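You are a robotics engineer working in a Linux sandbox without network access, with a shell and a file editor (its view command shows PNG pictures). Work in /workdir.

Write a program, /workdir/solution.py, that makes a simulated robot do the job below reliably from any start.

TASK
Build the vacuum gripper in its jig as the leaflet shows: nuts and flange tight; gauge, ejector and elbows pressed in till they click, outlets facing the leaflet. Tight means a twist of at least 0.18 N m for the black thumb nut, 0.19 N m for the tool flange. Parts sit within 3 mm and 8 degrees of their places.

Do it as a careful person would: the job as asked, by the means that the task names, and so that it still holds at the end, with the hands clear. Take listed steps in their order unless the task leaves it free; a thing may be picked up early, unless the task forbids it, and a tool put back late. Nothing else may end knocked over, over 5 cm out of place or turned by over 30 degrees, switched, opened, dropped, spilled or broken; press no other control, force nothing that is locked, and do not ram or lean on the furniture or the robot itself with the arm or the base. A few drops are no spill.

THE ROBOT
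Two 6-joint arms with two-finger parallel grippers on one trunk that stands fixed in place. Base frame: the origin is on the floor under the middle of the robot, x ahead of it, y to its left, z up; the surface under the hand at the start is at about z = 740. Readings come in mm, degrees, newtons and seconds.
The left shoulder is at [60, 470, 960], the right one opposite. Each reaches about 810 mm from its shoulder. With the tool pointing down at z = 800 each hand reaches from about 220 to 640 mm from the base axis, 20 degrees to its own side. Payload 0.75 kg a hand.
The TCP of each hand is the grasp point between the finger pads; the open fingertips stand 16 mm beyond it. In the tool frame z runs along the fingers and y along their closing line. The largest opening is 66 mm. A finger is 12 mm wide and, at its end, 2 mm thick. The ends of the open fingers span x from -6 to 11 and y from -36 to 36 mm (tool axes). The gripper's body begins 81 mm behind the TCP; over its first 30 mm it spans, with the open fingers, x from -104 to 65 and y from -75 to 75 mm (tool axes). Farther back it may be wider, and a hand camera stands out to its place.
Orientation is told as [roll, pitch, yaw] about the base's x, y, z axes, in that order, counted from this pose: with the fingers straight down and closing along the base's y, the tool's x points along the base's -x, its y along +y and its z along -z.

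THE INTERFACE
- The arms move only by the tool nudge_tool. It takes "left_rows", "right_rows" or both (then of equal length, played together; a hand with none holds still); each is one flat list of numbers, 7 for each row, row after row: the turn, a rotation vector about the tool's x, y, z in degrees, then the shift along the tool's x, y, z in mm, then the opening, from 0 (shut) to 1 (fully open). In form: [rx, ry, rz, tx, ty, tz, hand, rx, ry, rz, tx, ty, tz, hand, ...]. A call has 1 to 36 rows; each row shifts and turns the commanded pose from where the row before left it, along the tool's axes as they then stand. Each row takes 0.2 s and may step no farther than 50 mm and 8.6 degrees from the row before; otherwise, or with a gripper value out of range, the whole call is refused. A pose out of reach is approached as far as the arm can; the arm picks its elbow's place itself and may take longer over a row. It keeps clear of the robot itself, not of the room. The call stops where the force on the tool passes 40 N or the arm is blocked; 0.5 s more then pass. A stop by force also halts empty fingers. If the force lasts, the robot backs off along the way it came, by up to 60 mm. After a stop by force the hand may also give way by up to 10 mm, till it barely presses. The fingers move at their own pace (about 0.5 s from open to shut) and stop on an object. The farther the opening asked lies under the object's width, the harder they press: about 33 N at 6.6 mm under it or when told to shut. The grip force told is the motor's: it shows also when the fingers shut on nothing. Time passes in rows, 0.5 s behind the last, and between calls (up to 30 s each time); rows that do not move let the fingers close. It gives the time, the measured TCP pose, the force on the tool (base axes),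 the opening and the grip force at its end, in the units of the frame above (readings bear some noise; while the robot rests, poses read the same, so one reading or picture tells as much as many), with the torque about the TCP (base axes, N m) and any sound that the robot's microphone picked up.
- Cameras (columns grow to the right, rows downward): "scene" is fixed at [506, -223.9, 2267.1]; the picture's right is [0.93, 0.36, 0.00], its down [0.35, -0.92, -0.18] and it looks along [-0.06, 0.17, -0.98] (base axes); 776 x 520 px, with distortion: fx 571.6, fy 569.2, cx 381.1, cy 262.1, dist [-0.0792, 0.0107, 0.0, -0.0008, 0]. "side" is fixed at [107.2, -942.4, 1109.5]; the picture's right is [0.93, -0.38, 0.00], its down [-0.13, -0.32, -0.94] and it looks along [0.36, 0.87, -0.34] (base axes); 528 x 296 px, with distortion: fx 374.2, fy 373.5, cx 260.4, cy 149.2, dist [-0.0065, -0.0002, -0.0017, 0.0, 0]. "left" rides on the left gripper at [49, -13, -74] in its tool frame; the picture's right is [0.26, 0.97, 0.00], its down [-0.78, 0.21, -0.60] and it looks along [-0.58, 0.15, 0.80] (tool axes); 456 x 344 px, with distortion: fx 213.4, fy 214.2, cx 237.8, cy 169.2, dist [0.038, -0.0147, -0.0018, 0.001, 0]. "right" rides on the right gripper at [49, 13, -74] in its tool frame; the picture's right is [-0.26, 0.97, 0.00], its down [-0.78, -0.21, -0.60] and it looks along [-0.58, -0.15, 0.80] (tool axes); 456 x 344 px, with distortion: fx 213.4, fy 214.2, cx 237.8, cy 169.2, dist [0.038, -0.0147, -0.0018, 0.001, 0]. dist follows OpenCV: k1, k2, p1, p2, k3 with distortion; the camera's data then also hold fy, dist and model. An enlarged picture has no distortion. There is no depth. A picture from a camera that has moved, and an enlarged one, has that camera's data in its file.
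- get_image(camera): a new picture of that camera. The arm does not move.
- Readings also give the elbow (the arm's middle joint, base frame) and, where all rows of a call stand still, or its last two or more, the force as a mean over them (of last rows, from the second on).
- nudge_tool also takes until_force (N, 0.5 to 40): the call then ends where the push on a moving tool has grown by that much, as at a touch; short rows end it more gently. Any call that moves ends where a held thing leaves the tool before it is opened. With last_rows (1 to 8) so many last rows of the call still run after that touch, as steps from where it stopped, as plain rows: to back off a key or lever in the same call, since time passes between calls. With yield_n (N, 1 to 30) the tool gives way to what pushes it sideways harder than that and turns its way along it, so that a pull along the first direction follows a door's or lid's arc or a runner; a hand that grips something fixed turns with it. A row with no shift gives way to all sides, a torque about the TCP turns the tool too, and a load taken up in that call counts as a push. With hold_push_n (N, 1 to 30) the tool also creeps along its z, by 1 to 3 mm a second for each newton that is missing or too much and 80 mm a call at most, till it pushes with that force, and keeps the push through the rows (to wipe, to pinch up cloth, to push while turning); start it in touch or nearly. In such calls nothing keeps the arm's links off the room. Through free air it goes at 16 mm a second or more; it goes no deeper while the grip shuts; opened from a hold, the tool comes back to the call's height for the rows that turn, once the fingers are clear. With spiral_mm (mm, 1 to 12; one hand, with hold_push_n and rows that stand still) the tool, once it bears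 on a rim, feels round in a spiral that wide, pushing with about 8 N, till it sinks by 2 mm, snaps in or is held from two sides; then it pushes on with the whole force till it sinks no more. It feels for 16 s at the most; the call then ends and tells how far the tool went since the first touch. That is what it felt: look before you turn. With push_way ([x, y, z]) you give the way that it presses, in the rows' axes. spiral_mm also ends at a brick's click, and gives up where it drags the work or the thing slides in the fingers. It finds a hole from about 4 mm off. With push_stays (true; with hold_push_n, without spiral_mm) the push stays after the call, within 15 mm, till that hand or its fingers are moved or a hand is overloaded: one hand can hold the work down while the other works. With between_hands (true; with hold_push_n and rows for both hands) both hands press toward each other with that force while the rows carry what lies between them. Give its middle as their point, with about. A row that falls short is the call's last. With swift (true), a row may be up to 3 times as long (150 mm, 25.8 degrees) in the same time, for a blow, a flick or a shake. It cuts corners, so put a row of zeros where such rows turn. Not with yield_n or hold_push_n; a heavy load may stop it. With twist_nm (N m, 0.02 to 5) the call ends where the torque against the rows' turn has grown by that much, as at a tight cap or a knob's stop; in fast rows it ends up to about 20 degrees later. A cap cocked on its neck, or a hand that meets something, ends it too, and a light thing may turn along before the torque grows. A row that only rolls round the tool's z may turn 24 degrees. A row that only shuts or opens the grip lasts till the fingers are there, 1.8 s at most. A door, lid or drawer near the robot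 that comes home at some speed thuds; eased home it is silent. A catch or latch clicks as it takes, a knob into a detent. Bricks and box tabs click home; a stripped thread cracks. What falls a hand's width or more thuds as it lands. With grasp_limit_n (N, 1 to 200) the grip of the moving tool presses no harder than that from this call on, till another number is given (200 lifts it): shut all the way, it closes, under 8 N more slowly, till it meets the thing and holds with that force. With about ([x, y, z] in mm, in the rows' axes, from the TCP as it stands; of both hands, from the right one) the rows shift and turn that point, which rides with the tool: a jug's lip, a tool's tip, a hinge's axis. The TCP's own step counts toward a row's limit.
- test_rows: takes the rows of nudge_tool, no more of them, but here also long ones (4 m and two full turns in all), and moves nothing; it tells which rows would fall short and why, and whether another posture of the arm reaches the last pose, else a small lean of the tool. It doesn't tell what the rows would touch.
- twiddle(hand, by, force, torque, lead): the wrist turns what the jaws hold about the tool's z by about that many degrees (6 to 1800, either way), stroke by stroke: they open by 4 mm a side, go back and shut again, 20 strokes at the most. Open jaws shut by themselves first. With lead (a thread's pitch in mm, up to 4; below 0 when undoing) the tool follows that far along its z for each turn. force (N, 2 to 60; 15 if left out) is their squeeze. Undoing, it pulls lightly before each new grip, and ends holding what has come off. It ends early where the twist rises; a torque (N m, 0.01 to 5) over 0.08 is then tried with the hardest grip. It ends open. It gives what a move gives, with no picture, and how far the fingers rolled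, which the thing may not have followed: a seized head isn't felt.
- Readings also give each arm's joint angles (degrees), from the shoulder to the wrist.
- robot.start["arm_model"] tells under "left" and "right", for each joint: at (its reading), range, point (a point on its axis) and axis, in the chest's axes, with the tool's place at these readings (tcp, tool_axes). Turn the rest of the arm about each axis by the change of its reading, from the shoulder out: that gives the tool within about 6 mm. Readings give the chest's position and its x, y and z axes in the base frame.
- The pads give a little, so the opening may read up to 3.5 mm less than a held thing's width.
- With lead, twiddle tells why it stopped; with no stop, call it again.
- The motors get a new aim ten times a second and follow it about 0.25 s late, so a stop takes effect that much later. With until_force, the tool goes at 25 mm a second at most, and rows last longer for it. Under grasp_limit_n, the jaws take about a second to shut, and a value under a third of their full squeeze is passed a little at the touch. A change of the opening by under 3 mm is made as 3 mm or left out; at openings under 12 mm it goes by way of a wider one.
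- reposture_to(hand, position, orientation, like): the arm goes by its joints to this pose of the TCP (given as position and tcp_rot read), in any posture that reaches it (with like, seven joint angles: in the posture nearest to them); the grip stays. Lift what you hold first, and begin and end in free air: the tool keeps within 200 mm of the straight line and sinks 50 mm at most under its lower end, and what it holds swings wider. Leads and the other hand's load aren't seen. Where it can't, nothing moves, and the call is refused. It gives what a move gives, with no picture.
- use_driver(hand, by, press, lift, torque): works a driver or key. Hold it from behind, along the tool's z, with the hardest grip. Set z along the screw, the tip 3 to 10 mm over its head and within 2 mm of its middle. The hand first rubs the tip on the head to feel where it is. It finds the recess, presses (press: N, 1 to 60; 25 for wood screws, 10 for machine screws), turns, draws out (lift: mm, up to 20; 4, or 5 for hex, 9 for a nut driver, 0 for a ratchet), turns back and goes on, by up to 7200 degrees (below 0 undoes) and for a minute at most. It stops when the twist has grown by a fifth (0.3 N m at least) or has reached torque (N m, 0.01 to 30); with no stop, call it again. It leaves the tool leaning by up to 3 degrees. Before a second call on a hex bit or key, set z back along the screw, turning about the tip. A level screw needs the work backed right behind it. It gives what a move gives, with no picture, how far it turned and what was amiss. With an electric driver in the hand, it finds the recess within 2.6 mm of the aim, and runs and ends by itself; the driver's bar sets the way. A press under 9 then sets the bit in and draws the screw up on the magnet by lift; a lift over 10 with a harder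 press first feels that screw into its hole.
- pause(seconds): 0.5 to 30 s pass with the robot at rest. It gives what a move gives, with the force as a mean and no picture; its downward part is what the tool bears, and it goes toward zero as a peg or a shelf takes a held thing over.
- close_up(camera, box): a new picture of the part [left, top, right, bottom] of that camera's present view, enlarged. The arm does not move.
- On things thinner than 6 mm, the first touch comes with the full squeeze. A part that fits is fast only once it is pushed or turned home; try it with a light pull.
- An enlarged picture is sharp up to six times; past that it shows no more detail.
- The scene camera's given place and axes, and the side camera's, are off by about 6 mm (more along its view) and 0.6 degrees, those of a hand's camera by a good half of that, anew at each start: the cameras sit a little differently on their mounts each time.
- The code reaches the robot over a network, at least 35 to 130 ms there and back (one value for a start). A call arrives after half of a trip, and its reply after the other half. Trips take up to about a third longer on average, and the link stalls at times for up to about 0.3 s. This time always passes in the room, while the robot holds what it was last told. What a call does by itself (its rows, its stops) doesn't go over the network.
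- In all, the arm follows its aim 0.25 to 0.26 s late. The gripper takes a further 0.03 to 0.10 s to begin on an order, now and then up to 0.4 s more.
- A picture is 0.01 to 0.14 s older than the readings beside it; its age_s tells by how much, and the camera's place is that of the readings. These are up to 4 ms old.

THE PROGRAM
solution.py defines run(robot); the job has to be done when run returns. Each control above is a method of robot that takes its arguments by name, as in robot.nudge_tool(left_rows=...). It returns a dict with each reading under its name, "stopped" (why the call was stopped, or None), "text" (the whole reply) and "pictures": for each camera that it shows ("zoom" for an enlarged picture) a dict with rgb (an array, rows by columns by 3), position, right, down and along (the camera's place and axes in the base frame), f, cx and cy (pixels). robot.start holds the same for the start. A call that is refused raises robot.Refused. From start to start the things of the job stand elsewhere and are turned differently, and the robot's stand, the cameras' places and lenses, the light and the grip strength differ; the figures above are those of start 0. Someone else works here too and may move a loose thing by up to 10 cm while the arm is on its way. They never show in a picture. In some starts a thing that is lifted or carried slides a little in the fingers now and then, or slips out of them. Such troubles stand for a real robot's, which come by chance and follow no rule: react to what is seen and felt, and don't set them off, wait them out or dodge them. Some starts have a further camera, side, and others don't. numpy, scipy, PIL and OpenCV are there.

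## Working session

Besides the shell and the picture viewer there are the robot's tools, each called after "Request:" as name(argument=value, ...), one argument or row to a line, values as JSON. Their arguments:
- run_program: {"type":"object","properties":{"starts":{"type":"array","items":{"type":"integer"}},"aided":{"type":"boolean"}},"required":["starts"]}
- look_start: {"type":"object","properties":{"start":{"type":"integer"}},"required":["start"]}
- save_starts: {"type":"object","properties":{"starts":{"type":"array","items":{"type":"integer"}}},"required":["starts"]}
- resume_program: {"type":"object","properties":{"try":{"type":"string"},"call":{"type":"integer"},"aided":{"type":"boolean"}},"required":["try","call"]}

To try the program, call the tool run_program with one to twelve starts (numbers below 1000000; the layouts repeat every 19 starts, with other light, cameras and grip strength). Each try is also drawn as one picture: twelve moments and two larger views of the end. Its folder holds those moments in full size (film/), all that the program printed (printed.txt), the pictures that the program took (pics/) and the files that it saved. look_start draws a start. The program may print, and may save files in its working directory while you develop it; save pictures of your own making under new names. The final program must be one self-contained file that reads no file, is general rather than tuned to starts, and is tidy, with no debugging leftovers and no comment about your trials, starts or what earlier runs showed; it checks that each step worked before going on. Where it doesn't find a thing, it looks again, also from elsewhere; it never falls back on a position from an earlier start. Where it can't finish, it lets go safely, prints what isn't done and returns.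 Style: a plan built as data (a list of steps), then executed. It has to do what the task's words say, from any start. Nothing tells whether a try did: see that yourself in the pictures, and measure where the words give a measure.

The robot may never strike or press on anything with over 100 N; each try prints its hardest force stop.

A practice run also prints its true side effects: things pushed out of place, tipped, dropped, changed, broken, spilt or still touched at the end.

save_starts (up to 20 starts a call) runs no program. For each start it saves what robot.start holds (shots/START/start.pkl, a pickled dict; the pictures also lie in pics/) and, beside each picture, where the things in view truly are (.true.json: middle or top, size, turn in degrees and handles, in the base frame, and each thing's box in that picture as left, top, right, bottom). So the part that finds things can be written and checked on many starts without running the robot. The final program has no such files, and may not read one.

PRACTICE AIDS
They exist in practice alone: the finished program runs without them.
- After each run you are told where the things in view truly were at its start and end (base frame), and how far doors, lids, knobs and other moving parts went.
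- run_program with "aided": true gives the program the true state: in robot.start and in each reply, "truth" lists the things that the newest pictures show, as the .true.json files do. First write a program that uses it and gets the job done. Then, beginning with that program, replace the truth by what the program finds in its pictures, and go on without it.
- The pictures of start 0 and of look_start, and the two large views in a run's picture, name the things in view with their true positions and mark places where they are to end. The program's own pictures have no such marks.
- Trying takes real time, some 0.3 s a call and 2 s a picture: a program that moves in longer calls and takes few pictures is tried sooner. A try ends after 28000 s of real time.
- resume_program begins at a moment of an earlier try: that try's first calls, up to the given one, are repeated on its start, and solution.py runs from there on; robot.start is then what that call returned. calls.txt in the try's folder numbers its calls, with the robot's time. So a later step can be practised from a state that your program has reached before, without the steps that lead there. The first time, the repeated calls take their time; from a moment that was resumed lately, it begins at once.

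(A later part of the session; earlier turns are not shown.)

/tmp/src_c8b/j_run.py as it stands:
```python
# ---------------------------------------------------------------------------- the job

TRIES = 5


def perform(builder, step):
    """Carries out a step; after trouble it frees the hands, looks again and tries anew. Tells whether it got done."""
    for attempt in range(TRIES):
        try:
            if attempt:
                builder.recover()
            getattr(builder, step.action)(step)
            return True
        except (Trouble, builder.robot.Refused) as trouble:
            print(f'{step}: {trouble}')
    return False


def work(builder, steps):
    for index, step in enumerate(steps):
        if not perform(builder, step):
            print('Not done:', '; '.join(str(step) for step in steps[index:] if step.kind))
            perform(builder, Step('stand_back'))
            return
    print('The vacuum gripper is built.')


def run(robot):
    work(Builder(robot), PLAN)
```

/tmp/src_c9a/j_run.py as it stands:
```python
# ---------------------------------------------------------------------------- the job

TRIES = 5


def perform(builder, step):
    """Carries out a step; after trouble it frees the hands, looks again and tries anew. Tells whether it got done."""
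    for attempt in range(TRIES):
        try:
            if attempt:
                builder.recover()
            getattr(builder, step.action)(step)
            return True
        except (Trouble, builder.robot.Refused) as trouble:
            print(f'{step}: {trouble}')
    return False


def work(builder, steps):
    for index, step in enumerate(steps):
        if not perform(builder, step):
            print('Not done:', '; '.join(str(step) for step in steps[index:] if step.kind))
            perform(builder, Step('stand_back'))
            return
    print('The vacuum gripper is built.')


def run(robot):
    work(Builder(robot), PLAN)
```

```bash
cd /workdir; ls runs | tail -30; ls runs/040_start201; cat runs/040_start201/out.txt | cut -c1-220 | tail -120
```

```text
037_start141
037_start142
037_start144
037_start146
037_start148
037_start149
038_start191
038_start192
038_start194
038_start196
038_start198
038_start200
038_start201
038_start202
038_start203
038_start204
038_start207
038_start208
040_start133
040_start136
040_start138
040_start140
040_start191
040_start196
040_start201
040_start203
040_start208
040_start218
040_start220
040_start224
calls.txt
ck0.pkl
ck1.pkl
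ck10.pkl
ck11.pkl
ck12.pkl
ck13.pkl
ck14.pkl
ck2.pkl
ck29.pkl
ck3.pkl
ck4.pkl
ck5.pkl
ck6.pkl
ck7.pkl
ck8.pkl
ck9.pkl
film
film.png
out.txt
ov
pics
printed.txt
scan1154.pkl
scan1179.pkl
scan1193.pkl
scan1218.pkl
scan1244.pkl
scan1266.pkl
scan1288.pkl
scan13.pkl
solution.py
start.pkl
trace.pkl
    held [-0.4  0.3  0.9 -0.3 -0.3  0.2] w20.0
    #49 inspect spring 0.64 n397 [ 0.1 -0.2  0.  -0.5 -0.2 -0. ]
    #50 inspect spring 0.63 n395 [-0.8  1.   0.2 -0.2  0.   0.1]
    #51 inspect spring 0.65 n396 [ 0.3 -0.4 -0.1 -0.1 -0.1 -0. ]
    held [-0.1  0.2  0.9 -0.4 -0.9  0.2] w20.0
    #52 locate work 0.94 n17 [ 0.3 -1.1 -0.1  0.  -0.   0. ]
    lower c507 n27 insert left 0.1 [-0.6 -0.4 -0.1 -0.3  0.8 -0.4] F[ 2.4 -2.8  1.6] M[ 0.11  0.05 -0.07] w20.0
    #53 locate work 0.89 n63 [-0.8 -0.8  1.   0.1  0.3 -0.1]
    #54 examine spring 0.82 n291 [-0.  -1.   0.9  0.3  0.  -0. ]
STEP 9 place the spring at +135 mm  call 512 t 669 real 686 cpu 48
  hop c512 spring left g3 lean 22/22 from [610.  99.  -1.] to [488. 135.  51.] yaw 0
    #55 measure spring 0.78 n300 [-1.5 -3.9  1.2 -0.3 -0.2  0. ]
    lower c525 n8 take left -1.2 [ 1.  -0.3  1.2 -0.5  0.  -0.3] F[-3.8  3.7  2. ] M[ 0.02 -0.08  0.07] w35.0
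    #56 inspect spring 0.72 n349 [-0.7  0.9  1.7 -1.6 -1.3 -0.1]
    #57 inspect spring 0.72 n335 [-1.1  1.3  2.1 -2.2 -1.8 -0.6]
    #58 inspect spring 0.72 n335 [ 0.  -0.  -0.   0.1  0.1 -0.1]
    held [-0.2 -0.1  3.  -0.4 -2.2 -0.4] w18.7
    #59 inspect spring 0.63 n351 [-0.4 -0.1  0.2  0.2 -0.  -0.1]
    #60 inspect spring 0.62 n345 [-0.4 -0.1  0.3  0.3 -0.2 -0.6]
    #61 inspect spring 0.63 n340 [ 0.   0.  -0.  -0.   0.1 -0.1]
    held [-0.6 -0.1  3.2 -0.2 -2.3 -0.4] w18.7
    #62 locate work 0.73 n45 [-0.   0.2  0.5 -0.3  0.4 -0.2]
    lower c556 n23 insert left 0.2 [-1.2 -0.2 -0.2  0.4 -0.2  0.1] F[ 1.3 -0.6  3. ] M[ 0.04  0.1  -0.01] w18.7
    #63 locate work 0.78 n72 [ 0.9 -0.2  0.  -0.3  0.4 -0.2]
    #64 examine spring 0.93 n268 [-0.6  0.2  1.5  0.2 -2.2  0. ]
STEP 10 place the bar at +0 mm  call 561 t 717 real 735 cpu 49
  pull right 12 [ 665. -139.    0.] [ 678. -438.   -0.]
    #65 measure bar 0.95 n319 [-1.9 -1.8  0.7 -0.1 -0.1 -0.1]
    lower c575 n7 take left -2.1 [ 0.4 -0.   2.1 -0.3 -0.2  0.1] F[ 0.  -0.1  2.4] M[ 0.03  0.08 -0.06] w55.7
    lower c583 n2 set_down left 7.6 [-2.2 -1.8 -7.6 -0.2  1.  -0.6] F[11.6  1.6  9.2] M[0.04 0.51 0.02] w41.2
  hop c586 bar right g29 lean 35/35 from [ 676. -440.    1.] to [487.  -0.  68.] yaw 0
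    #66 measure bar 0.78 n268 [ 2.8 -0.4  1.2 -0.1  0.   0.1]
    lower c598 n7 take left -0.0 [-1.   0.8  0.   0.   0.1  0. ] F[-15.   -3.    6.2] M[ 0.04 -0.03  0.01] w56.0
    #67 inspect bar 0.57 n260 [ 0.8  0.6 -3.1  0.2 -6.9 -0.2]
    #68 inspect bar 0.58 n259 [ 0.9  0.2 -3.3  0.1 -8.1 -0.3]
    #69 inspect bar 0.58 n259 [ 0.   0.   0.   0.  -0.2 -0. ]
    held [-1.8 -1.  -2.3  0.2  6.7 -0.3] w40.1
    #70 inspect bar 0.84 n258 [-0.2 -0.1 -0.1  0.   1.2 -0. ]
    held [-2.2 -1.1 -2.3  0.3  7.9 -0.3] w40.1
    #71 locate work 0.00 n0 [0. 0. 0. 0. 0. 0.]
    lower c632 n23 insert left 4.2 [-1.3 -1.3 -4.2  0.1  0.7  0.4] F[1.2 0.3 6.2] M[-0.34  0.06  0.05] w39.9
    #72 locate work 0.92 n26 [ 0.7  1.8  0.  -0.4 -0.1 -0.1]
    #73 examine bar 0.98 n219 [-0.2 -0.2  1.5  0.2  0.3 -0.2]
STEP 11 place the nut at -45 mm  call 637 t 847 real 884 cpu 78
  hop c637 nut right g1 lean 12/12 from [ 326. -134.    0.] to [487. -45.  97.] yaw 44
    #74 measure nut 0.85 n247 [ 1.3 -0.1  1.3 -0.  -0.  -0. ]
    lower c644 n4 take left -1.5 [ 1.2  1.1  1.5 -0.  -0.1 -0.1] F[-5.8 -6.6  2. ] M[ 0.06 -0.1  -0.05] w41.9
    #75 inspect nut 0.75 n219 [ 0.2 -0.4  0.2  0.2 -0.   0. ]
    held [-0.3  0.2 -0.6 -0.3 -0.2  0. ] w26.2
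    #76 inspect nut 0.74 n219 [-0.1 -0.1 -0.   0.   0.1  0. ]
    #77 inspect nut 0.73 n219 [-0.1 -0.1 -0.   0.   0.2  0.1]
    #78 inspect nut 0.74 n219 [ 0. -0.  0. -0. -0.  0.]
    held [-0.4  0.3 -0.6 -0.2 -0.2  0. ] w26.2
    #79 locate work 0.89 n113 [-0.3  1.   0.6  0.1 -0.1  0. ]
    lower c672 n14 insert left 3.2 [-0.5  0.4 -3.2 -0.3 -0.2 -0.1] F[-9.  -9.9  6. ] M[-0.38  0.   -0.01] w26.2
    #80 locate work 0.93 n137 [-0.3  1.   0.8  0.1 -0.2 -0.1]
    #81 examine nut 0.89 n247 [-0.4 -0.5  0.2  0.1 -0.   0. ]
STEP 12 tighten the nut at -45 mm  call 677 t 887 real 933 cpu 78
    #82 locate work 0.96 n159 [ 0.1  0.8  0.3  0.1 -0.3  0. ]
    [747 nudge_tool] stopped in row 6 (right hand): the torque grew by the amount asked; the commanded pose is now the measured one
    [842 nudge_tool] stopped in row 3 (right hand): the torque grew by the amount asked; the commanded pose is now the measured one
    [851 nudge_tool] stopped in row 26 (right hand): the torque grew by the amount asked; the commanded pose is now the measured one
    screw right 12 140.0 togo -29 free 0.10 17:0.05 124:0.09 15:0.13 1s:-0.19 0.03 0.04 0.05 0.01 0.02 0.00 0.06 0.02 60s:-0.10 0.44
    #83 locate work 0.94 n161 [-0.6  1.   0.1  0.1 -0.3 -0.4]
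    #84 examine nut 0.91 n246 [-0.4 -0.4  1.4 -0.3  0.  -0. ]
STEP 13 place the nut at +45 mm  call 857 t 1310 real 1431 cpu 81
  hop c857 nut left g1 lean 12/12 from [310.   8.   0.] to [488.  45.  97.] yaw -45
    #85 measure nut 0.79 n272 [ 2.  -2.1  1.7 -0.1  0.   0. ]
    lower c868 n4 take left -0.9 [ 2.1 -2.   0.9 -0.9 -0.3  0.1] F[-2.3  5.9  2.6] M[-0.04  0.   -0.03] w41.7
    #86 inspect nut 0.91 n230 [ 0.4  0.1  0.4  0.  -0.  -0.1]
    held [ 0.2  0.1  1.6  0.  -0.6  0. ] w26.3
    #87 inspect nut 0.80 n230 [-0.1  0.1  0.1  0.2  0.2 -0.1]
    held [ 0.   0.1  1.7  0.  -0.3 -0.1] w26.3
    #88 locate work 0.89 n98 [ 0.7  0.2  0.6  0.1  0.  -0.5]
    lower c894 n13 insert left 3.4 [ 0.1  0.3 -3.4  0.2  0.1  0.1] F[-8.3  7.9  5.8] M[-0.07 -0.12 -0.08] w26.3
    #89 locate work 0.95 n120 [ 0.6  0.2  0.7  0.1  0.1 -0.5]
    #90 examine nut 0.85 n247 [-0.2  0.1  1.5 -0.   0.4  0. ]
STEP 14 tighten the nut at +45 mm  call 899 t 1364 real 1474 cpu 82
    #91 locate work 0.93 n136 [ 0.2  0.1  1.3  0.2  0.3 -0.4]
    [909 nudge_tool] stopped in row 4 (left hand): the torque grew by the amount asked; the commanded pose is now the measured one
    [936 nudge_tool] stopped in row 6 (left hand): the torque grew by the amount asked; the commanded pose is now the measured one
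    [953 nudge_tool] stopped in row 3 (left hand): the torque grew by the amount asked; the commanded pose is now the measured one
    [970 nudge_tool] stopped in row 3 (left hand): the torque grew by the amount asked; the commanded pose is now the measured one
    [1032 nudge_tool] stopped in row 5 (left hand): the torque grew by the amount asked; the commanded pose is now the measured one
    [1048 nudge_tool] stopped in row 4 (left hand): the torque grew by the amount asked; the commanded pose is now the measured one
    [1072 nudge_tool] stopped in row 3 (left hand): the torque grew by the amount asked; the commanded pose is now the measured one
    [1105 nudge_tool] stopped in row 3 (left hand): the torque grew by the amount asked; the commanded pose is now the measured one
    [1122 nudge_tool] stopped in row 25 (left hand): the torque grew by the amount asked; the commanded pose is now the measured one
    [1134 nudge_tool] heard: thud, thud
    screw left 12 130.0 togo -51 free 0.12 0.06 0.08 0.08 104:0.17 49s:-0.11 0.17 0.14 0.19 0.14 0.16 0.18 0.05 0.11 57:0.26
!!! tighten the nut at +45 mm: the fingers do not hold what they are to turn ['run', 'take_hold', 'check_grip'] call 1141
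  survey c1154 jig(487,0) hol(451,-348) lea(834,0) eje(581,-524/90) fla(564,-101) elb(583,-270/89) nut(353,-522) gau(333,-291/90) nut(370,41/89)
    #92 locate work 0.00 n0 [0. 0. 0. 0. 0. 0.]
    screw left 12 130.0 togo 0 free 0.12 
!!! tighten the nut at +45 mm: the fingers do not hold what they are to turn ['run', 'take_hold', 'check_grip'] call 1166
  survey c1179 jig(487,0) hol(451,-348) lea(834,0) eje(581,-524/90) fla(564,-101) elb(583,-270/89) nut(353,-522) gau(333,-291/90) nut(370,41/90)
    #93 locate work 0.06 n129 [ 0.4 -0.7 -2.3  0.   0.2 -0.1]
!!! tighten the nut at +45 mm: the work does not stand in the jig ['perform', 'tighten', 'locate'] call 1182
  survey c1193 jig(487,0) hol(451,-348) lea(834,0) eje(581,-524/90) fla(564,-101) elb(583,-270/90) nut(353,-522) gau(333,-291/90) nut(371,42/90)
    #94 locate work 0.00 n0 [0. 0. 0. 0. 0. 0.]
    screw left 12 130.0 togo 0 free 0.12 
!!! tighten the nut at +45 mm: the fingers do not hold what they are to turn ['run', 'take_hold', 'check_grip'] call 1205
  survey c1218 jig(487,0) hol(451,-348) lea(834,0) eje(581,-524/90) fla(564,-101) elb(583,-270/89) nut(353,-522) gau(333,-291/90) nut(371,42/90)
    #95 locate work 0.00 n0 [0. 0. 0. 0. 0. 0.]
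    screw left 12 130.0 togo 0 free 0.12 
!!! tighten the nut at +45 mm: the fingers do not hold what they are to turn ['run', 'take_hold', 'check_grip'] call 1231
  survey c1244 jig(487,0) hol(451,-348) lea(834,0) eje(581,-524/90) fla(564,-101) elb(583,-270/89) nut(353,-522) gau(333,-291/90) nut(371,42/90)
    #96 locate work 0.00 n0 [0. 0. 0. 0. 0. 0.]
    screw left 12 130.0 togo 0 free 0.12 
!!! tighten the nut at +45 mm: the fingers do not hold what they are to turn ['run', 'take_hold', 'check_grip'] call 1253
  survey c1266 jig(487,0) hol(451,-348) lea(834,0) eje(581,-524/90) fla(564,-101) elb(583,-270/90) nut(353,-522) gau(333,-291/90) nut(371,42/90)
    #97 locate work 0.00 n0 [0. 0. 0. 0. 0. 0.]
    screw left 12 130.0 togo 0 free 0.12 
!!! tighten the nut at +45 mm: the fingers do not hold what they are to turn ['run', 'take_hold', 'check_grip'] call 1275
  survey c1288 jig(487,0) hol(451,-348) lea(834,0) eje(581,-524/90) fla(564,-101) elb(583,-270/90) nut(353,-522) gau(333,-291/90) nut(371,42/90)
    #98 locate work 0.07 n129 [ 1.2 -0.5 -0.5 -0.1 -0.4 -0. ]
!!! tighten the nut at +45 mm: the work does not stand in the jig ['perform', 'tighten', 'locate'] call 1291
!!! Not done: tighten the nut at +45 mm; place the nut at -135 mm; tighten the nut at -135 mm; place the nut at +135 mm; tighten the nut at +135 mm; place the flange at +0 mm; tighten the flange at +0 mm; place the gauge
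STEP 29 stand back  call 1291 t 2131 real 2653 cpu 175
END call 1293 t 2140 real 2658
```

```bash
cd /workdir; cat src/e_arm.py
```

```text
# ---------------------------------------------------------------------------- the arms

UPPER_ARM, FOREARM, TOOL = 305.8, 300.0, 200.0
JOINT_RANGE = np.array([[-100, -60, 17, -115, 14, -165], [100, 80, 150, 115, 121, 165]])
PLAY = np.array([0.28, 0.8, 0.25, 0.08, 0.05, 0.2])
SAG = np.array([0.0, 0.5, 0.3, 0.0, 0.3, 0.0])
STIFFNESS = np.array([43.0, 265.0, 227.0, 10.4, 37.0, 10.4])  # N m for each radian
OPEN = 66.0
ROWS_AT_ONCE = 32


def forward(q):
    """The tool's pose from the shoulder; q may be a stack of joint angles."""
    q = np.moveaxis(q, -1, 0)
    return (turn('z', q[0]) @ turn('y', q[1]) @ shift(z=UPPER_ARM) @ turn('y', q[2]) @ shift(z=FOREARM)
            @ turn('z', q[3]) @ turn('y', q[4]) @ turn('z', q[5]) @ shift(z=TOOL))


def backward(T):
    """The joint angles for a pose from the shoulder. Out of reach, the elbow angle is negative."""
    x, y, z = np.moveaxis(T[..., :3, 3] - TOOL * T[..., :3, 2], -1, 0)
    cosine = (x * x + y * y + z * z - UPPER_ARM ** 2 - FOREARM ** 2) / (2 * UPPER_ARM * FOREARM)
    elbow = np.arccos(np.clip(cosine, -1, 1))
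    shoulder = np.arctan2(np.hypot(x, y), z) - np.arctan2(FOREARM * np.sin(elbow), UPPER_ARM + FOREARM * np.cos(elbow))
    swing, shoulder, elbow = np.degrees([np.arctan2(y, x), shoulder, elbow])
    M = turn('y', -shoulder - elbow) @ turn('z', -swing) @ T
    wrist = np.degrees([np.arctan2(M[..., 1, 2], M[..., 0, 2]), np.arccos(np.clip(M[..., 2, 2], -1, 1)),
                        np.arctan2(M[..., 2, 1], -M[..., 2, 0])])
    return np.stack([swing, shoulder, np.where(cosine > 1, -90.0, elbow), *wrist], -1)


def strain(q):
    """Zero for an easy posture, growing toward the joints' limits and infinite beyond them."""
    room = np.minimum(q - JOINT_RANGE[0], JOINT_RANGE[1] - q)
    cost = (np.clip(1 - room / np.array([15, 5, 28, 40, 18, 30]), 0, 1) ** 2).sum(-1)
    return np.where(room.min(-1) < 0, np.inf, cost)


class Arm:
    """One arm. Its joints have offsets, found by calibration, and play, taken up by leading the command."""

    def __init__(self, robot, side):
        self.robot, self.side, self.sign = robot, side, 1 if side == 'left' else -1
        self.shoulder = np.add(robot.start['arm_model'][side]['point'][1], robot.start['chest position']) - BENCH
        self.clicked = False
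        self.read(robot.start)
        self.lens = View.of(robot.start['pictures'][side])
        self.errors, self.sightings = np.zeros(17), []
        self.told_mount = inverse(self.hand) @ self.lens.T
        self.bench_colour = np.array(BEIGE)
        self.lead, self.excess, self.opening = np.zeros(6), np.zeros(6), OPEN
        self.load, self.mishaps = None, []

    def read(self, reply):
        self.reply = reply
        rotation = Rotation.from_euler('xyz', reply[f'{self.side}_tcp_rot'], degrees=True).as_matrix()
        self.q = backward(pose(rotation, reply[f'{self.side}_position'] - BENCH - self.shoulder) @ DOWN)
        self.width, self.force, self.moment = (reply[f'{self.side}_{name}'] for name in ('width', 'force', 'moment'))
        self.clicked |= any('snap' in line or 'click' in line for line in reply['text'].splitlines() if 'heard' in line)

    def place_of(self, q, errors=None):
        """Where the hand truly is at these joint readings."""
        errors = self.errors if errors is None else errors
        return shift(*self.shoulder + errors[6:9]) @ forward(q + errors[:6] + self.droop(q, errors))

    def joints_for(self, T):
        q = backward(shift(*-self.shoulder - self.errors[6:9]) @ T) - self.errors[:6]
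        return q - self.droop(q, self.errors)

    @staticmethod
    def droop(q, errors):
        """The bend of shoulder and elbow under the arm's own weight."""
        upper, fore = np.sin(np.radians(q[..., 1])), np.sin(np.radians(q[..., 1] + q[..., 2]))
        return np.stack([0 * upper, errors[15] * (upper + 0.6 * fore), errors[16] * fore, *[0 * upper] * 3], -1)

    @property
    def hand(self):
        return self.place_of(self.q)

    @property
    def mount(self):
        return self.told_mount @ from_twist(self.errors[9:15])

    # ------------------------------------------------------------------------ moving

    @staticmethod
    def rows_for(commands, opening):
        """The rows between these commanded joint angles; a step that is too long for one row is split."""
        poses, rows = forward(np.array(commands) - SAG), []
        for step in inverse(poses[:-1]) @ poses[1:]:
            twist = to_twist(step)
            count = int(max(norm(twist[:3]) / 49.0, norm(twist[3:]) / 8.5)) + 1
            for k in range(count):
                part = to_twist(inverse(from_twist(twist * k / count)) @ from_twist(twist * (k + 1) / count))
                rows += [*part[3:], *part[:3], np.clip(opening / OPEN, 0, 1)]
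        return [float(value) for value in rows]

    def send(self, commands, **options):
        self.read(self.robot.nudge_tool(**{f'{self.side}_rows': self.rows_for(commands, self.opening)}, **options))
        self.lead = commands[-1] - self.q

    def follow(self, path, opening=None, **options):
        """Plays a list of joint readings, one to a row; tells whether it was stopped.

        What the joints fall short of, beyond their play, adds up in excess.
        """
        if min(q[2] for q in path) < min(self.q[2], 4):
            raise Trouble('out of reach')
        self.opening = self.opening if opening is None else opening
        for first in range(0, len(path), ROWS_AT_ONCE):
            before, at, lead, way = self.q, self.q, self.lead, np.zeros(6)
            commands = [at + lead]
            for q in path[first:first + ROWS_AT_ONCE]:
                moving = abs(q - at) > 0.03
                way = np.where(moving, np.sign(q - at), way)
                lead = np.where(moving, way * np.maximum(way * lead, 0.7 * PLAY), lead)
                at = np.where(moving, q, at)
                commands.append(q + lead)
            self.send(commands, **options)
            went = (way != 0) & (abs(self.q - before) > 0.15)
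            lead = np.where(went, way * PLAY, np.clip(self.lead, -2 * PLAY, 2 * PLAY))
            self.lead, self.excess = lead, self.excess + self.lead - lead
            if self.reply['stopped']:
                self.excess = np.zeros(6)
                return True
        return False

    def eased(self, path):
        """The path with more rows where a stretched elbow moves, as its friction then reads as a large force."""
        pairs = zip([self.q, *path], path)
        return [q for a, b in pairs for q in np.linspace(a, b, int(abs(b[2] - a[2]) / max(a[2] / 31, 0.9) ** 3) + 2)[1:]]

    def move(self, path, opening=None):
        """Follows a path through free air."""
        stopped = self.follow(self.eased(path), opening)
        self.excess = np.zeros(6)
        if stopped:
            raise Trouble('the hand met something')

    def relax(self):
        """Takes back the push that has built up against something."""
        self.send(np.linspace(self.q + self.lead + self.excess, self.q, 4))
        self.lead, self.excess = np.zeros(6), np.zeros(6)

    def grip(self, opening):
        self.follow([self.q], opening)

    def spaced(self, start, goal, pace=32.0):
        """Rows for a move by the joints."""
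        trail = forward(np.linspace(start, goal, 9))
        steps = np.array([to_twist(step) for step in inverse(trail[:-1]) @ trail[1:]])
        count = 8 * max(norm(steps[:, :3]).max() / pace, norm(steps[:, 3:]).max() / 5.5)
        return list(np.linspace(start, goal, int(count) + 2)[1:])

    def straight(self, goal, pace=12.0):
        """Rows for a straight move of the hand."""
        start = self.hand
        step = to_twist(inverse(start) @ goal)
        count = int(max(norm(step[:3]) / pace, norm(step[3:]) / 5.0)) + 1
        return self.joints_for(np.array([between(start, goal, (k + 1) / count) for k in range(count)]))

    def miss(self, goal, point):
        hand = self.hand
        return np.r_[carry(goal, point) - carry(hand, point), to_twist(goal @ inverse(hand))[3:]]

    def slopes(self, point):
        """How a point of the hand shifts, and the hand turns, for each degree of each joint."""
        return np.array([self.miss(T, point) for T in self.place_of(self.q + 0.1 * np.eye(6))]).T / 0.1

    def correction(self, goal, point, weights):
        """Joint readings that bring a point of the hand to its goal, sparing joints that would have to reverse."""
        slopes, wanted = self.slopes(point) * weights[:, None], self.miss(goal, point) * weights
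        damping = np.full(6, 0.02)
        for _ in range(3):
            change = np.linalg.solve(slopes.T @ slopes + np.diag(damping), slopes.T @ wanted)
            slack = np.maximum(0.7 * PLAY - np.sign(change) * self.lead, 0)
            damping = np.maximum(damping, 0.05 * slack / (abs(change) + 0.02) * (slopes ** 2).sum(0) * (slack > abs(change)))
        return self.q + change

    def settle(self, goal, point=TIP, across=0.8, along=1.5, angle=1.2, tries=5):
        """Corrects until the point is within these bounds of its goal; tells whether it got there."""
        weights = 1 / np.array([across, across, along, angle, angle, angle])
        for attempt in range(tries + 1):
            miss = self.miss(goal, point) * weights
            if max(norm(miss[:2]), abs(miss[2]), norm(miss[3:])) < 1:
                return True
            if attempt < tries:
                self.follow(self.spaced(self.q, self.q + 0.8 * (self.correction(goal, point, weights) - self.q), 12.0))
        return False

    def lower(self, goal, point, pace=1.5, patience=6.0):
        """Lowers a point of the hand step by step, steering it over its goal, till it is there or sinks no more.

        Gives the height that is left.
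        """
        weights, idle = 1 / np.array([0.5, 0.5, 1.0, 1.5, 1.5, 1.5]), 0.0
        height = lowest = -self.miss(goal, point)[2]
        while height > 0.4 and idle < (3 if self.force[2] > 9 else patience if self.force[2] > 5.5 else 3 * patience):
            step = min(pace, height + 0.5)
            aim = shift(z=height - step) @ between(shift(z=-height) @ self.hand, goal, 0.7)
            if self.follow(self.spaced(self.q, self.correction(aim, point, weights), 12.0)):
                break
            height = -self.miss(goal, point)[2]
            lowest, idle = (height, 0.0) if height < lowest - 0.7 else (lowest, idle + step)
        return height

    def press(self, point, most=34.0, step=2.0):
        """Pushes a point of the hand straight down, harder and harder, till something clicks."""
        start, weights = self.hand, 1 / np.array([0.5, 0.5, 1.0, 1.5, 1.5, 1.5])
        self.lead, self.excess = self.lead + self.excess, np.zeros(6)
        for _ in range(int(1.6 * most / step)):
            slopes, miss = self.slopes(point), self.miss(start, point) * [1, 1, 0, 1, 1, 1]
            harder = -np.degrees(np.degrees(slopes[2]) * step / 1000 / STIFFNESS)
            back = np.linalg.lstsq(slopes * weights[:, None], miss * weights, rcond=1e-3)[0]
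            self.send([self.q + self.lead, self.q + self.lead + harder + back])
            if self.reply['stopped']:
                self.lead = np.zeros(6)
            if self.clicked or self.reply['stopped'] or self.force[2] > most or norm(miss[:2]) > 5:
                break
        self.relax()

    # ------------------------------------------------------------------------ keeping clear

    @staticmethod
    def balls(hands, width, load=None):
        balls = gripper_balls(round(width))
        if load is not None:
            points = carry(load.T, load.shape.skin)
            balls = np.vstack([balls, np.c_[points, np.ones(len(points))]])
        centres = np.concatenate([carry(T, balls[:, :3]) for T in hands])
        return centres, np.tile(balls[:, 3], len(hands))

    def room(self, hands, width, things, load=None, limit=60.0):
        centres, radii = self.balls(hands, width, load)
        return clearance(centres, radii, things, min(limit, (centres[:, 2] - radii).min()))

    def body_room(self, postures, width):
        """The gap to the robot's body: the true one or the one that its controller reckons with, whichever is less."""
        hands = np.concatenate([shift(*-self.errors[6:9]) @ self.place_of(postures), self.place_of(postures - SAG, np.zeros(17))])
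        hands = hands[hands[:, 0, 3] < 400]
        return clearance(*self.balls(hands, width), [BODY], 30.0) if len(hands) else 30.0

    def raised(self, q, height, radius=590.0):
        """The posture with hand and load that high at least and the wrist drawn in to that distance at most."""
        T = self.place_of(q)
        T[2, 3] += max(0.0, height - self.balls([T], OPEN, self.load)[0][:, 2].min())
        wrist = T[:3, 3] - TOOL * T[:3, 2] - self.shoulder
        span = np.sqrt(max(radius ** 2 - wrist[2] ** 2, 1e4))
        T[:2, 3] -= wrist[:2] * max(0.0, 1 - span / norm(wrist[:2]))
        return self.joints_for(T).clip(*JOINT_RANGE)

    def travel(self, goal, things, opening=None):
        """Goes to a posture through free air, by the lowest way that keeps well clear, and slowly with the arm stretched."""
        if strain(goal) == np.inf:
            raise Trouble('out of reach')
        width, ends = max(self.width, opening or 0), np.array([self.q, goal])
        ends_room, ends_body = self.room(self.place_of(ends), width, things, self.load, 25.0), self.body_room(ends, width)
        routes = [[self.raised(self.q, *way), self.raised(goal, *way), goal]
                  for way in ((110, 590), (160, 590), (210, 580), (160, 480), (240, 480), (280, 420))]
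        if norm(self.place_of(goal)[:3, 3] - self.hand[:3, 3]) < 90:
            routes.insert(0, [goal])
        options = []
        for route in routes:
            legs = [(a, b) for a, b in zip([self.q] + route, route) if abs(a - b).max() > 0.05] or [(goal, goal)]
            trail = np.array([q for a, b in legs for q in self.spaced(a, b, 14.0)])
            hands = self.place_of(trail)
            apart = np.minimum(norm(hands[:, :3, 3] - self.hand[:3, 3]), norm(hands[:, :3, 3] - hands[-1, :3, 3]))
            needs = np.minimum(ends_room - 4 + 0.25 * apart, 30.0).round(-1).clip(ends_room - 4)
            rooms = {need: self.room(hands[needs == need], width, things, self.load) for need in set(needs)}
            off_body = self.body_room(trail, width) - min(ends_body, 20.0) + 2
            if min(rooms.values()) > min(ends_room - 10, 10) and off_body > -8:
                options.append((min(off_body, *(room - need for need, room in rooms.items())), legs))
                if options[-1][0] >= 0:
                    break
        if not options:
            raise Trouble('no clear way')
        legs = max(options, key=lambda option: option[0])[1]
        self.move([q for a, b in legs for q in self.spaced(a, b, 32.0 if min(a[2], b[2]) > 40 else 15.0)], opening)

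    def tucked(self, swing):
        return self.joints_for(shift(*self.shoulder[:2]) @ turn('z', swing) @ shift(360, 0, 280) @ DOWN)

    def park(self):
        """Swings the arm out to its side, clear of the other arm and of the scene camera's view."""
        if self.sign * self.q[0] < 80:
            way = [self.q, self.raised(self.q, 170), self.tucked(self.q[0]), self.tucked(88 * self.sign)]
            self.move([q for a, b in zip(way, way[1:]) for q in self.spaced(a, b, 38.0)])

    def wake(self):
        if self.sign * self.q[0] > 40:
            self.move(self.spaced(self.q, self.tucked(10 * self.sign), 42.0))

    # ------------------------------------------------------------------------ seeing

    def look(self, things, points=None):
        """A picture of the hand camera, enlarged round the points if any, placed by the calibration."""
        if points is None:
            picture = self.robot.get_image(camera=self.side)['pictures'][self.side]
        else:
            self.lens.T = self.hand @ self.mount
            pixels, size = self.lens.project(points).reshape(-1, 2), self.lens.size
            half = np.clip((np.ptp(pixels, axis=0) / size).max() * 0.55 + 0.03, 0.17, 0.5) * size
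            middle = np.clip((pixels.min(0) + pixels.max(0)) / 2, half, size - half)
            window = [float(value) for value in (*(middle - half), *(middle + half))]
            picture = self.robot.close_up(camera=self.side, box=window)['pictures']['zoom']
        view = View.of(picture)
        view.T, view.q, view.width = self.hand @ self.mount, self.q, self.width
        pixels = np.stack(np.meshgrid(*(np.linspace(5, n - 5, 30) for n in view.size)), -1).reshape(-1, 2)
        spots = view.on_plane(pixels)
        bare = cast(view.eye, view.rays(pixels), things)[2] < 0
        bare &= (abs(spots[:, 0] - 520) < 270) & (abs(spots[:, 1]) < 620)
        if bare.sum() > 25:
            colours = view.sample(pixels[bare], view.rgb)
            self.bench_colour = np.median(colours[colours.sum(1) >= np.percentile(colours.sum(1), 35)], 0)
        view.balance(self.bench_colour)
        return view

    # ------------------------------------------------------------------------ calibrating

    def viewpoints(self, jig, things, count):
        """Postures, as different as can be, from which the hand camera sees much of the jig."""
        random = np.random.default_rng(0).uniform(-1, 1, (6, 1500))
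        aims = jig.T[:3, 3] + [-70, 110 * self.sign, 200] + random[:3].T * [130, 230, 45]
        hands = turn('z', 95 * random[3] - 40 * self.sign) @ turn('y', 28 * random[4]) @ turn('x', 25 * random[5]) @ DOWN
        hands[:, :3, 3] = aims
        marks = carry(jig.T, [(0, y, 20) for y in range(-180, 181, 30)])
        choices = []
        for hand, q in zip(hands, self.joints_for(hands)):
            self.lens.T = hand @ self.mount
            pixels = self.lens.project(marks)
            seen = self.lens.holds(pixels, 25) & (pixels[:, 1] < 110 + 1.4 * np.maximum(70 - abs(pixels[:, 0] - 240), 0))
            if seen.sum() >= 6 and strain(q) < 0.7 and hand[0, 3] > 270 and self.room([hand], OPEN, things, limit=70) >= 60:
                choices.append((seen.sum() * self.lens.scale(marks[seen].mean(0)), q))
        if len(choices) < count:
            raise Trouble('no view of the jig')
        pool = np.array([q for _, q in sorted(choices, key=lambda item: -item[0])])
        chosen = [pool[0]]
        while len(chosen) < count:
            apart = norm((pool[:, None] - chosen) / [12, 20, 25, 25, 25, 60]).min(1)
            chosen.append(pool[apart.argmax()])
        ordered = [chosen.pop(0)]
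        while chosen:
            ordered.append(chosen.pop(int(norm(np.array(chosen) - ordered[-1]).argmin())))
        return ordered

    def sight(self, view, jig, things):
        """Adds the camera's pose as the jig shows it, and fits the arm's errors to all such sightings."""
        unsure = len(self.sightings) < 3
        view.T = self.place_of(view.q) @ self.mount
        others = things + [fingers(self.place_of(view.q), view.width)]
        fits = []
        for roll in (0, -3, 3, -6, 6) if unsure else (0,):
            guess = jig.at(view.T @ turn('z', roll) @ inverse(view.T) @ jig.T)
            fit = track([view], guess, others, (15, 15, 15, 5, 5, 3), view.T, search=60 if unsure else 25, reach=7)
            fits.append(track([view], jig.at(fit.T), others, (9, 9, 9, 3, 3, 3), view.T, reach=3))
        fit = max(fits, key=lambda fit: fit.share * fit.count)
        if fit.share > 0.55 and fit.count > 60:
            self.learn(view.q, jig.T @ inverse(fit.T) @ view.T, fit, 0.3, 0.05)
        return fit

    def sight_fingers(self, views):
        """Adds the camera's place on the hand as the fingertips show it."""
        hand, width = self.hand, views[0].width
        for view in views:
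            view.T = hand @ self.mount
        fit = track(views, fingers(hand, width, 0, 1), [fingers(hand, width, 1)], (3, 3, 3, 0.4, 0.4, 0.4), views[0].T, reach=4)
        if fit.share > 0.5:
            self.learn(None, inverse(fit.T) @ views[0].T, fit, 0.15, 0.1)
        return fit

    def learn(self, q, seen, fit, blur, turn_blur):
        """Fits the arm's errors to all sightings: joint offsets, shoulder place, camera mount and droop."""
        covariance = inverse(fit.information + 1e-4 * np.eye(6)) + np.diag([blur] * 3 + [turn_blur] * 3) ** 2
        self.sightings.append((q, seen, np.linalg.cholesky(inverse(covariance)).T))
        usual = np.array([2.5] * 6 + [12, 12, 6] + [4, 4, 6, 0.45, 0.45, 0.45] + [0.4, 0.4])

        def misfit(errors):
            mount = self.told_mount @ from_twist(errors[9:15])
            return np.concatenate([root @ to_twist(inverse(mount if q is None else self.place_of(q, errors) @ mount) @ seen)
                                   for q, seen, root in self.sightings] + [errors / usual])

        self.errors = least_squares(misfit, self.errors, loss='soft_l1', f_scale=2.0, x_scale=usual).x
```

```bash
cd /workdir; cat src/i_builder.py src/j_run.py
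```

```text
# ---------------------------------------------------------------------------- handling the parts

PROBES = 24
SPOTS = np.array(list(itertools.product(np.arange(-4, 4.1, 0.4), repeat=2)))


def likeliest_spot(catches, closing):
    """How far a hole most likely is from where it was seen, after a part has caught at these offsets from there.

    The hole is hardly where the part caught, but near to where it caught lower than elsewhere. The part finds
    the hole from farther off across the fingers' closing line, about which it can swing, than along that line.
    """
    odds = (1 + norm(SPOTS) ** 2 / 16) ** -3
    for catch in catches:
        off = carry(turn('z', -heading(closing)), np.c_[SPOTS - catch[:2], np.zeros(len(SPOTS))])
        odds *= 1 - 0.75 * np.exp(-norm(off / (1.1, 2.2, 1)) ** 2)
        if catch[2] < max(other[2] for other in catches) - 0.6:
            odds *= 0.1 + np.exp(-(norm(off) / 2.4) ** 4)
    return SPOTS[odds.argmax()]


class Builder(Router):
    """Carries out the steps of the plan."""

    def __init__(self, robot):
        super().__init__(robot)
        self.attempt = self.awaited = None

    def opening_for(self, hands, grasp, part):
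        """The widest opening for a grasp that keeps the fingers clear of everything else."""
        gaps = {spare: clearance(*Arm.balls(hands, grasp.opening(spare)), self.besides(part), 8.0) for spare in (14, 10, 7)}
        return grasp.opening(max(gaps, key=lambda spare: min(gaps[spare], spare / 2)))

    def reach_for(self, part, hop, search):
        """Brings the open hand over a part and measures that."""
        arm, grasp, part.T = hop.arm, hop.grasp, hop.start
        goal = part.T @ grasp.hand
        self.use(arm)
        self.attempt = arm, goal
        opening = self.opening_for(approach(goal, 45), grasp, part)
        arm.travel(arm.joints_for(goal @ shift(z=-HOVER)), self.things, opening)
        self.measure(arm, part, search)

    def take(self, part, arm, grasp):
        """Shuts the fingers on a part that has just been measured."""
        goal = part.T @ grasp.hand
        depth = carry(part.T, part.shape.corners)[:, 2].max() - carry(goal, TIP)[2]
        over = shift(z=np.clip(depth + 4, 8, 22)) @ goal
        arm.move(arm.straight(over))
        arm.settle(over, across=1.0, along=3)
        arm.lower(goal, TIP, 3.0)
        arm.settle(goal, across=1.3, along=2.0, angle=2.0, tries=3)
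        if norm(arm.miss(goal, TIP)[:3]) > 5:
            raise Trouble(f'the fingers did not get round the {part.kind}')
        arm.grip(0)
        held = inverse(arm.hand) @ part.T
        arm.load = part.at(shift(y=-(held @ grasp.hand)[1, 3]) @ held)
        self.things.remove(part)

    def let_go(self, arm, grasp, T):
        """Opens the fingers and backs off from the held part, which is left at T."""
        part, arm.load = arm.load.at(T), None
        self.things.append(part)
        arm.relax()
        arm.grip(self.opening_for(approach(arm.hand, 15), grasp, part))
        arm.move(arm.straight(arm.hand @ shift(z=-HOVER)))
        return part

    def bring(self, arm, grasp, goal, height):
        """Carries the held part to that height over its goal and measures it again in the fingers."""
        self.attempt = arm, goal @ inverse(arm.load.T)
        arm.travel(arm.joints_for(shift(z=height + 14) @ goal @ inverse(arm.load.T)), self.things)
        self.inspect(arm, grasp)
        over = shift(z=height) @ goal @ inverse(arm.load.T)
        arm.move(arm.straight(over))
        arm.settle(over, arm.load.T[:3, 3], across=1.2, along=3)

    def set_down(self, arm, grasp, place):
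        arm.lower(shift(z=-5) @ place @ inverse(arm.load.T), arm.load.T[:3, 3], 2.0, 5.0)
        self.let_go(arm, grasp, place)

    def insert(self, arm, grasp, place):
        """Lowers the held part till it sits loosely in its place. Where it catches, it eases off and tries round about."""
        kind, seat = arm.load.kind, SEATS[arm.load.kind]
        self.awaited = arm.load.at(shift(z=-seat.fall) @ place)
        left = min(seat.entry - seat.loose - seat.fall, (arm.hand @ arm.load.T - place)[2, 3])
        beyond, seen, catches = 0.0 if seat.fall else 3.0, self.locate(arm, place), []
        for each in self.arms:
            each.clicked = False
        for _ in range(PROBES):
            spot = likeliest_spot(catches, arm.hand[:, 1])
            hand, point = shift(*spot) @ seen @ inverse(arm.load.T), arm.load.T[:3, 3]
            arm.settle(shift(z=left + 4) @ hand, point, across=0.7, along=2.5)
            if arm.lower(shift(z=-beyond) @ hand, point, 1.5 if seat.entry < 20 else 2.5) < beyond + 3:
                self.awaited = self.let_go(arm, grasp, self.awaited.T)
                self.confirm(arm, self.awaited)
                self.awaited = None
                return
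            catch = (arm.hand @ arm.load.T - seen)[:3, 3]
            catch[:2] = (catch[:2] + spot) / 2
            catches = [other for other in catches if abs(other[2] - catch[2]) < 5] + [catch]
            left = max(other[2] for other in catches)
            arm.relax()
            arm.move(arm.straight(shift(z=5) @ arm.hand, 6))
            self.inspect(arm, grasp)
        arm.move(arm.straight(shift(z=seat.entry - left) @ arm.hand, 6))
        raise Trouble(f'the {kind} does not go in')

    def transfer(self, part, hop):
        """Takes a part one hop further, unless it lies the other way round than was thought.

        One that has already entered its place is only led further in.
        """
        arm, seat = hop.arm, SEATS[part.kind]
        self.reach_for(part, hop, 16)
        if part.T[:3, 2] @ hop.start[:3, 2] < 0:
            return
        self.take(part, arm, hop.grasp)
        inserting = hop.last or on_the_bar(hop.end)
        if not (inserting and coincide(part.kind, hop.end, hop.start, seat.entry)):
            arm.move(arm.straight(shift(z=40) @ arm.hand))
            self.inspect(arm, hop.grasp)
            self.bring(arm, hop.grasp, hop.end, seat.entry - seat.loose - seat.fall + 9 if inserting else 10)
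        (self.insert if inserting else self.set_down)(arm, hop.grasp, hop.end)

    def pull(self, bar, hop):
        """Slides the bar along the bench by one end."""
        arm = hop.arm
        self.reach_for(bar, hop, 16)
        self.take(bar, arm, hop.grasp)
        way = hop.end @ inverse(hop.start)
        arm.move(arm.straight(shift(z=4) @ arm.hand))
        arm.move(arm.straight(way @ arm.hand))
        self.set_down(arm, hop.grasp, way @ bar.T)

    def move_aside(self, part):
        """Takes a part to a free place from which it gets to its own; tells whether that could be done."""
        step = [step for step in PLACINGS if step.kind == part.kind][-1]
        hops = self.route([part], step, aside=True)[2]
        if hops:
            self.transfer(part, hops[0])
        return bool(hops)

    def put_away(self, arm):
        """Sets the held part down on a free place of the bench, by touch."""
        step = [step for step in PLACINGS if step.kind == arm.load.kind][-1]
        held = Grasp(inverse(arm.load.T), arm.width + 1.4)
        arm.move(arm.straight(shift(z=30) @ arm.hand))
        place = cheapest_place(self.relays(arm.load.at(arm.hand @ arm.load.T), step, self.things, [held]), self.arms.index(arm))
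        if place is None:
            place = shift(z=-arm.hand[2, 3]) @ arm.hand @ arm.load.T
        else:
            arm.travel(arm.joints_for(shift(z=30) @ place @ held.hand), self.things)
        self.set_down(arm, held, place)

    def free_hands(self):
        for arm in self.arms:
            if arm.opening == 0:
                arm.relax()
                if arm.load and arm.width > 3:
                    self.put_away(arm)
                else:
                    arm.load = None
                    arm.grip(min(arm.width + 12, OPEN))

    def look_for(self, part):
        """Looks from close by whether a part has got into the work after all; if so, it is kept as it is seen."""
        self.things = self.besides(part)
        hop = self.hold_for(part)
        self.use(hop.arm)
        hop.arm.travel(hop.arm.joints_for(hop.start @ hop.grasp.hand @ shift(z=-HOVER)), self.things, OPEN)
        seen = self.examine(hop.arm, part, np.arange(0, SEATS[part.kind].entry, 6))
        if seen is not None:
            self.things.append(part.at(seen))

    def recover(self):
        """Frees the hands and finds out anew where things are."""
        attempt, awaited, self.attempt, self.awaited = self.attempt, self.awaited, None, None
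        if attempt:
            attempt[0].mishaps.append(attempt[1])
        self.free_hands()
        if awaited:
            self.look_for(awaited)
        self.survey()

    # ------------------------------------------------------------------------ the actions of the plan

    def look_round(self, _):
        self.survey()
        for arm in self.arms:
            self.calibrate(arm)

    def stand_back(self, _):
        self.free_hands()
        self.use(None)

    def make_room(self, _):
        """Moves away the parts that lie on the jig or would be hard to take once the work stands in it."""
        for part in self.loose():
            step = [step for step in PLACINGS if step.kind == part.kind][-1]
            gap = gap_between(part, [self.jig], 90.0)
            if part.kind in ('plunger', 'bar') or gap >= 90:
                continue
            if gap < 2 or self.route([part], step, self.bench_at(step, part))[0] > self.route([part], step, aside=True)[0] + 0.5:
                self.move_aside(part)

    def place(self, step):
        home, moved = shift(z=SEATS[step.kind].loose) @ self.goal(step), []
        for _ in range(10):
            parts = self.loose(step.kind)
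            for part in parts:
                if coincide(step.kind, home, part.T):
                    part.T, self.placed[step] = home, part
                    return
            parts = parts or self.search(step.kind)
            cost, part, hops = self.route(parts, step)
            sliding, pulls = self.slide(part, step) if step.kind == 'bar' and cost > HOP_COST else (np.inf, [])
            if sliding < cost:
                self.pull(part, pulls[0])
            elif not hops:
                wanted = parts + (self.lanes() if step.kind == 'bar' else [])
                neighbours = [other for other in self.loose() if other not in parts + moved and gap_between(other, wanted, 60.0) < 60]
                neighbours.sort(key=lambda other: gap_between(other, wanted, 60.0))
                if not any(self.move_aside(other) for other in neighbours if other.kind != 'bar'):
                    raise Trouble(f'no hand can take the {step.kind} to its place')
                moved.append(self.things[-1])
            else:
                self.transfer(part, hops[0])
        raise Trouble(f'the {step.kind} was handed on too often')

    def press(self, step):
        key = Step('place', step.kind, step.y)
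        part, goal = self.placed[key], self.goal(step)
        hop = self.hold_for(part)
        arm, grasp = hop.arm, hop.grasp
        self.reach_for(part, hop, 5)
        self.take(part, arm, grasp)
        try:
            self.inspect(arm, grasp)
            held, point = arm.hand @ arm.load.T, arm.load.T[:3, 3]
            facing = pose((hop.start if is_round(part) else goal)[:3, :3], held[:3, 3])
            arm.settle(facing @ inverse(arm.load.T), point, across=1.5, along=3, angle=1.5, tries=3)
            arm.press(point)
        finally:
            self.placed[key] = self.let_go(arm, grasp, goal)
        if not any(each.clicked for each in self.arms):
            raise Trouble(f'the {step.kind} did not click')
        self.confirm(arm, self.placed[key])

    def stroke(self, arm, grasp, part, most_strain):
        """The yaws, from first to last, of the longest clockwise stroke that an arm can give a part in a grasp."""
        yaws = np.arange(-360, 361, 5.0)
        hands = shift(*part.T[:3, 3]) @ turn('z', yaws) @ grasp.hand
        postures = arm.joints_for(shift(z=8) @ hands)
        good = np.maximum(strain(postures), strain(arm.joints_for(shift(z=-10) @ hands))) < most_strain
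        things = [thing for thing in self.things if norm(thing.T[:2, 3] - part.T[:2, 3]) > 10 and thing.kind != 'bar']
        for k in np.flatnonzero(good):
            good[k] = arm.room(hands[k:k + 1], grasp.opening(12), things, limit=5.0) > 2
        best, first = (0, 0), 0
        for k in range(len(yaws)):
            if not good[k]:
                first = k + 1
            elif k and abs(postures[k] - postures[k - 1]).max() > 25:
                first = k
            best = max(best, (k - first, first))
        return yaws[best[1] + best[0]], yaws[best[1]]

    def tighten(self, step):
        part, options = self.placed[Step('place', step.kind, step.y)], []
        for arm, grasp, most_strain in itertools.product(self.arms, GRASPS[step.kind], (0.45, 1.0)):
            lean = 180 - tilt(grasp.hand)
            first, last = self.stroke(arm, grasp, part, most_strain) if lean < 46 else (0, 0)
            for yaw in sorted(np.arange(last, first, 10), key=lambda yaw: abs(yaw - (first + last) / 2)):
                hover = shift(*part.T[:3, 3]) @ turn('z', yaw) @ grasp.hand @ shift(z=-HOVER)
                if strain(arm.joints_for(hover)) < 2 and first - last >= 30:
                    merit = min(first - last, 200) - 2 * lean + 40 * (lean < 1) - 250 * most_strain
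                    options.append((merit, arm, grasp, hover, (first, last)))
                    break
        if not options:
            raise Trouble(f'no hand can turn the {step.kind}')
        _, arm, grasp, hover, yaws = max(options, key=lambda option: option[0])
        self.use(arm)
        arm.travel(arm.joints_for(hover), self.things, grasp.opening(12))
        seat = self.locate(arm, self.goal(step))
        screwing = Screwing(arm, grasp, seat, part.T[2, 3] - self.goal(step)[2, 3], PITCH[step.kind])
        try:
            screwing.run(*yaws)
        finally:
            part.T = shift(z=screwing.rise) @ self.goal(step)
        arm.travel(arm.joints_for(hover), self.things)
        part.T = self.goal(step)
        if min(screwing.rise, self.confirm(arm, part)) > 2.5:
            raise Trouble(f'the {step.kind} is not home')


class Screwing:
    """Turns a part, which stands rise over its seat, home and tight, stroke by stroke."""

    def __init__(self, arm, grasp, seat, rise, pitch):
        self.arm, self.grasp, self.seat, self.pitch = arm, grasp, seat, pitch
        self.centre = carry(inverse(grasp.hand), [0, 0, carry(grasp.hand, TIP)[2]])
        self.upright = grasp.hand[2, 2] < -0.999
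        self.pace = 7.5 if self.upright else 5.0
        self.yaw, self.to_go = 0.0, 360 * rise / pitch
        self.free_twists, self.firm_steps = [0.12], 0

    @property
    def rise(self):
        return max(self.to_go, 0) * self.pitch / 360

    def hand_at(self, yaw, lift=0.0):
        return shift(*self.seat[:3, 3] + (self.rise + lift) * UP) @ turn('z', yaw) @ self.grasp.hand

    def read_yaw(self, near):
        self.yaw = near + wrap(heading((self.arm.hand @ inverse(self.grasp.hand))[:, 0]) - near)

    def twist(self):
        axis = self.arm.hand[:3, 2]
        return axis @ self.arm.moment / axis[2]

    def gain(self):
        """How far the twist is over that of free running, which is mostly the wrist's own friction."""
        return self.twist() - max(np.median(self.free_twists), 0.11)

    def swing(self, end, pace, lift=0.0, rows=None, **options):
        """Turns the hand about the part's axis: by its last joint alone if it is upright. Tells whether it was stopped."""
        arm, start = self.arm, self.yaw
        shares = np.linspace(0, 1, int(abs(end - start) / pace) + 2)[1:]
        if self.upright:
            path = [arm.q + [0, 0, 0, 0, 0, (start - end) * share] for share in shares]
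        else:
            path = arm.joints_for(np.array([self.hand_at(start + (end - start) * k, lift * min(4 * k, 1)) for k in shares]))
        stopped = arm.follow(arm.eased(path)[:rows], **options)
        self.read_yaw((start + end) / 2)
        self.to_go -= (start - self.yaw) * (arm.opening == 0)
        return stopped

    def check_grip(self):
        if abs(self.arm.width + 1.4 - self.grasp.width) > 4.5:
            raise Trouble('the fingers do not hold what they are to turn')

    def take_hold(self, yaw):
        self.swing(yaw, self.pace, lift=5.0)
        self.arm.excess = np.zeros(6)
        self.arm.lower(self.hand_at(yaw, 0.5), self.centre, 3.0)
        self.arm.settle(self.hand_at(yaw), self.centre, across=1.0, along=1.7, angle=2.0, tries=10)
        self.arm.grip(0)
        self.check_grip()
        self.read_yaw(yaw)

    def turn_on(self, last):
        """Turns the held part on to the last yaw, slowly where it is about to seat; tells whether it got tight."""
        for _ in range(10):
            if self.yaw < last + 6:
                break
            pace = self.pace if self.to_go > 80 else 2.5
            angle = min(self.yaw - last, self.to_go - 60 if self.to_go > 80 else np.inf)
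            stopped = self.swing(self.yaw - angle, pace, rows=ROWS_AT_ONCE, twist_nm=0.12)
            self.check_grip()
            if not stopped and self.gain() < 0.1:
                self.free_twists.append(self.twist())
            elif self.draw_tight(last - 24 * self.upright):
                return True
        return False

    def draw_tight(self, last):
        """Turns on by small steps; tells whether the twist got well over what is asked, or kept somewhat over it."""
        for _ in range(min(int((self.yaw - last) / 3), 8)):
            self.swing(self.yaw - 3, self.pace)
            self.firm_steps += self.gain() > 0.22
            if self.gain() > 0.29 or self.firm_steps > 12:
                return True
        return False

    def run(self, first, last):
        arm = self.arm
        self.read_yaw((first + last) / 2)
        arm.move(arm.straight(self.hand_at(self.yaw, 12)))
        arm.settle(self.hand_at(self.yaw, 9), self.centre, across=1.5, along=3)
        for _ in range(int((self.to_go + 900) / (first - last)) + 2):
            self.take_hold(first)
            tight = self.turn_on(last)
            arm.grip(self.grasp.opening(12))
            if tight:
                return arm.move(arm.straight(arm.hand @ shift(z=-30)))
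        raise Trouble('it does not get tight')
# ---------------------------------------------------------------------------- the job

TRIES = 8


def perform(builder, step):
    """Carries out a step; after trouble it frees the hands, looks again and tries anew. Tells whether it got done."""
    for attempt in range(TRIES):
        try:
            if attempt:
                builder.recover()
            getattr(builder, step.action)(step)
            return True
        except (Trouble, builder.robot.Refused, ValueError, LookupError, cv2.error) as trouble:
            print(f'{step}: {trouble}')
    return False


def work(builder, steps):
    for index, step in enumerate(steps):
        if not perform(builder, step):
            print('Not done:', '; '.join(str(step) for step in steps[index:] if step.kind))
            perform(builder, Step('stand_back'))
            return
    print('The vacuum gripper is built.')


def run(robot):
    work(Builder(robot), PLAN)
```

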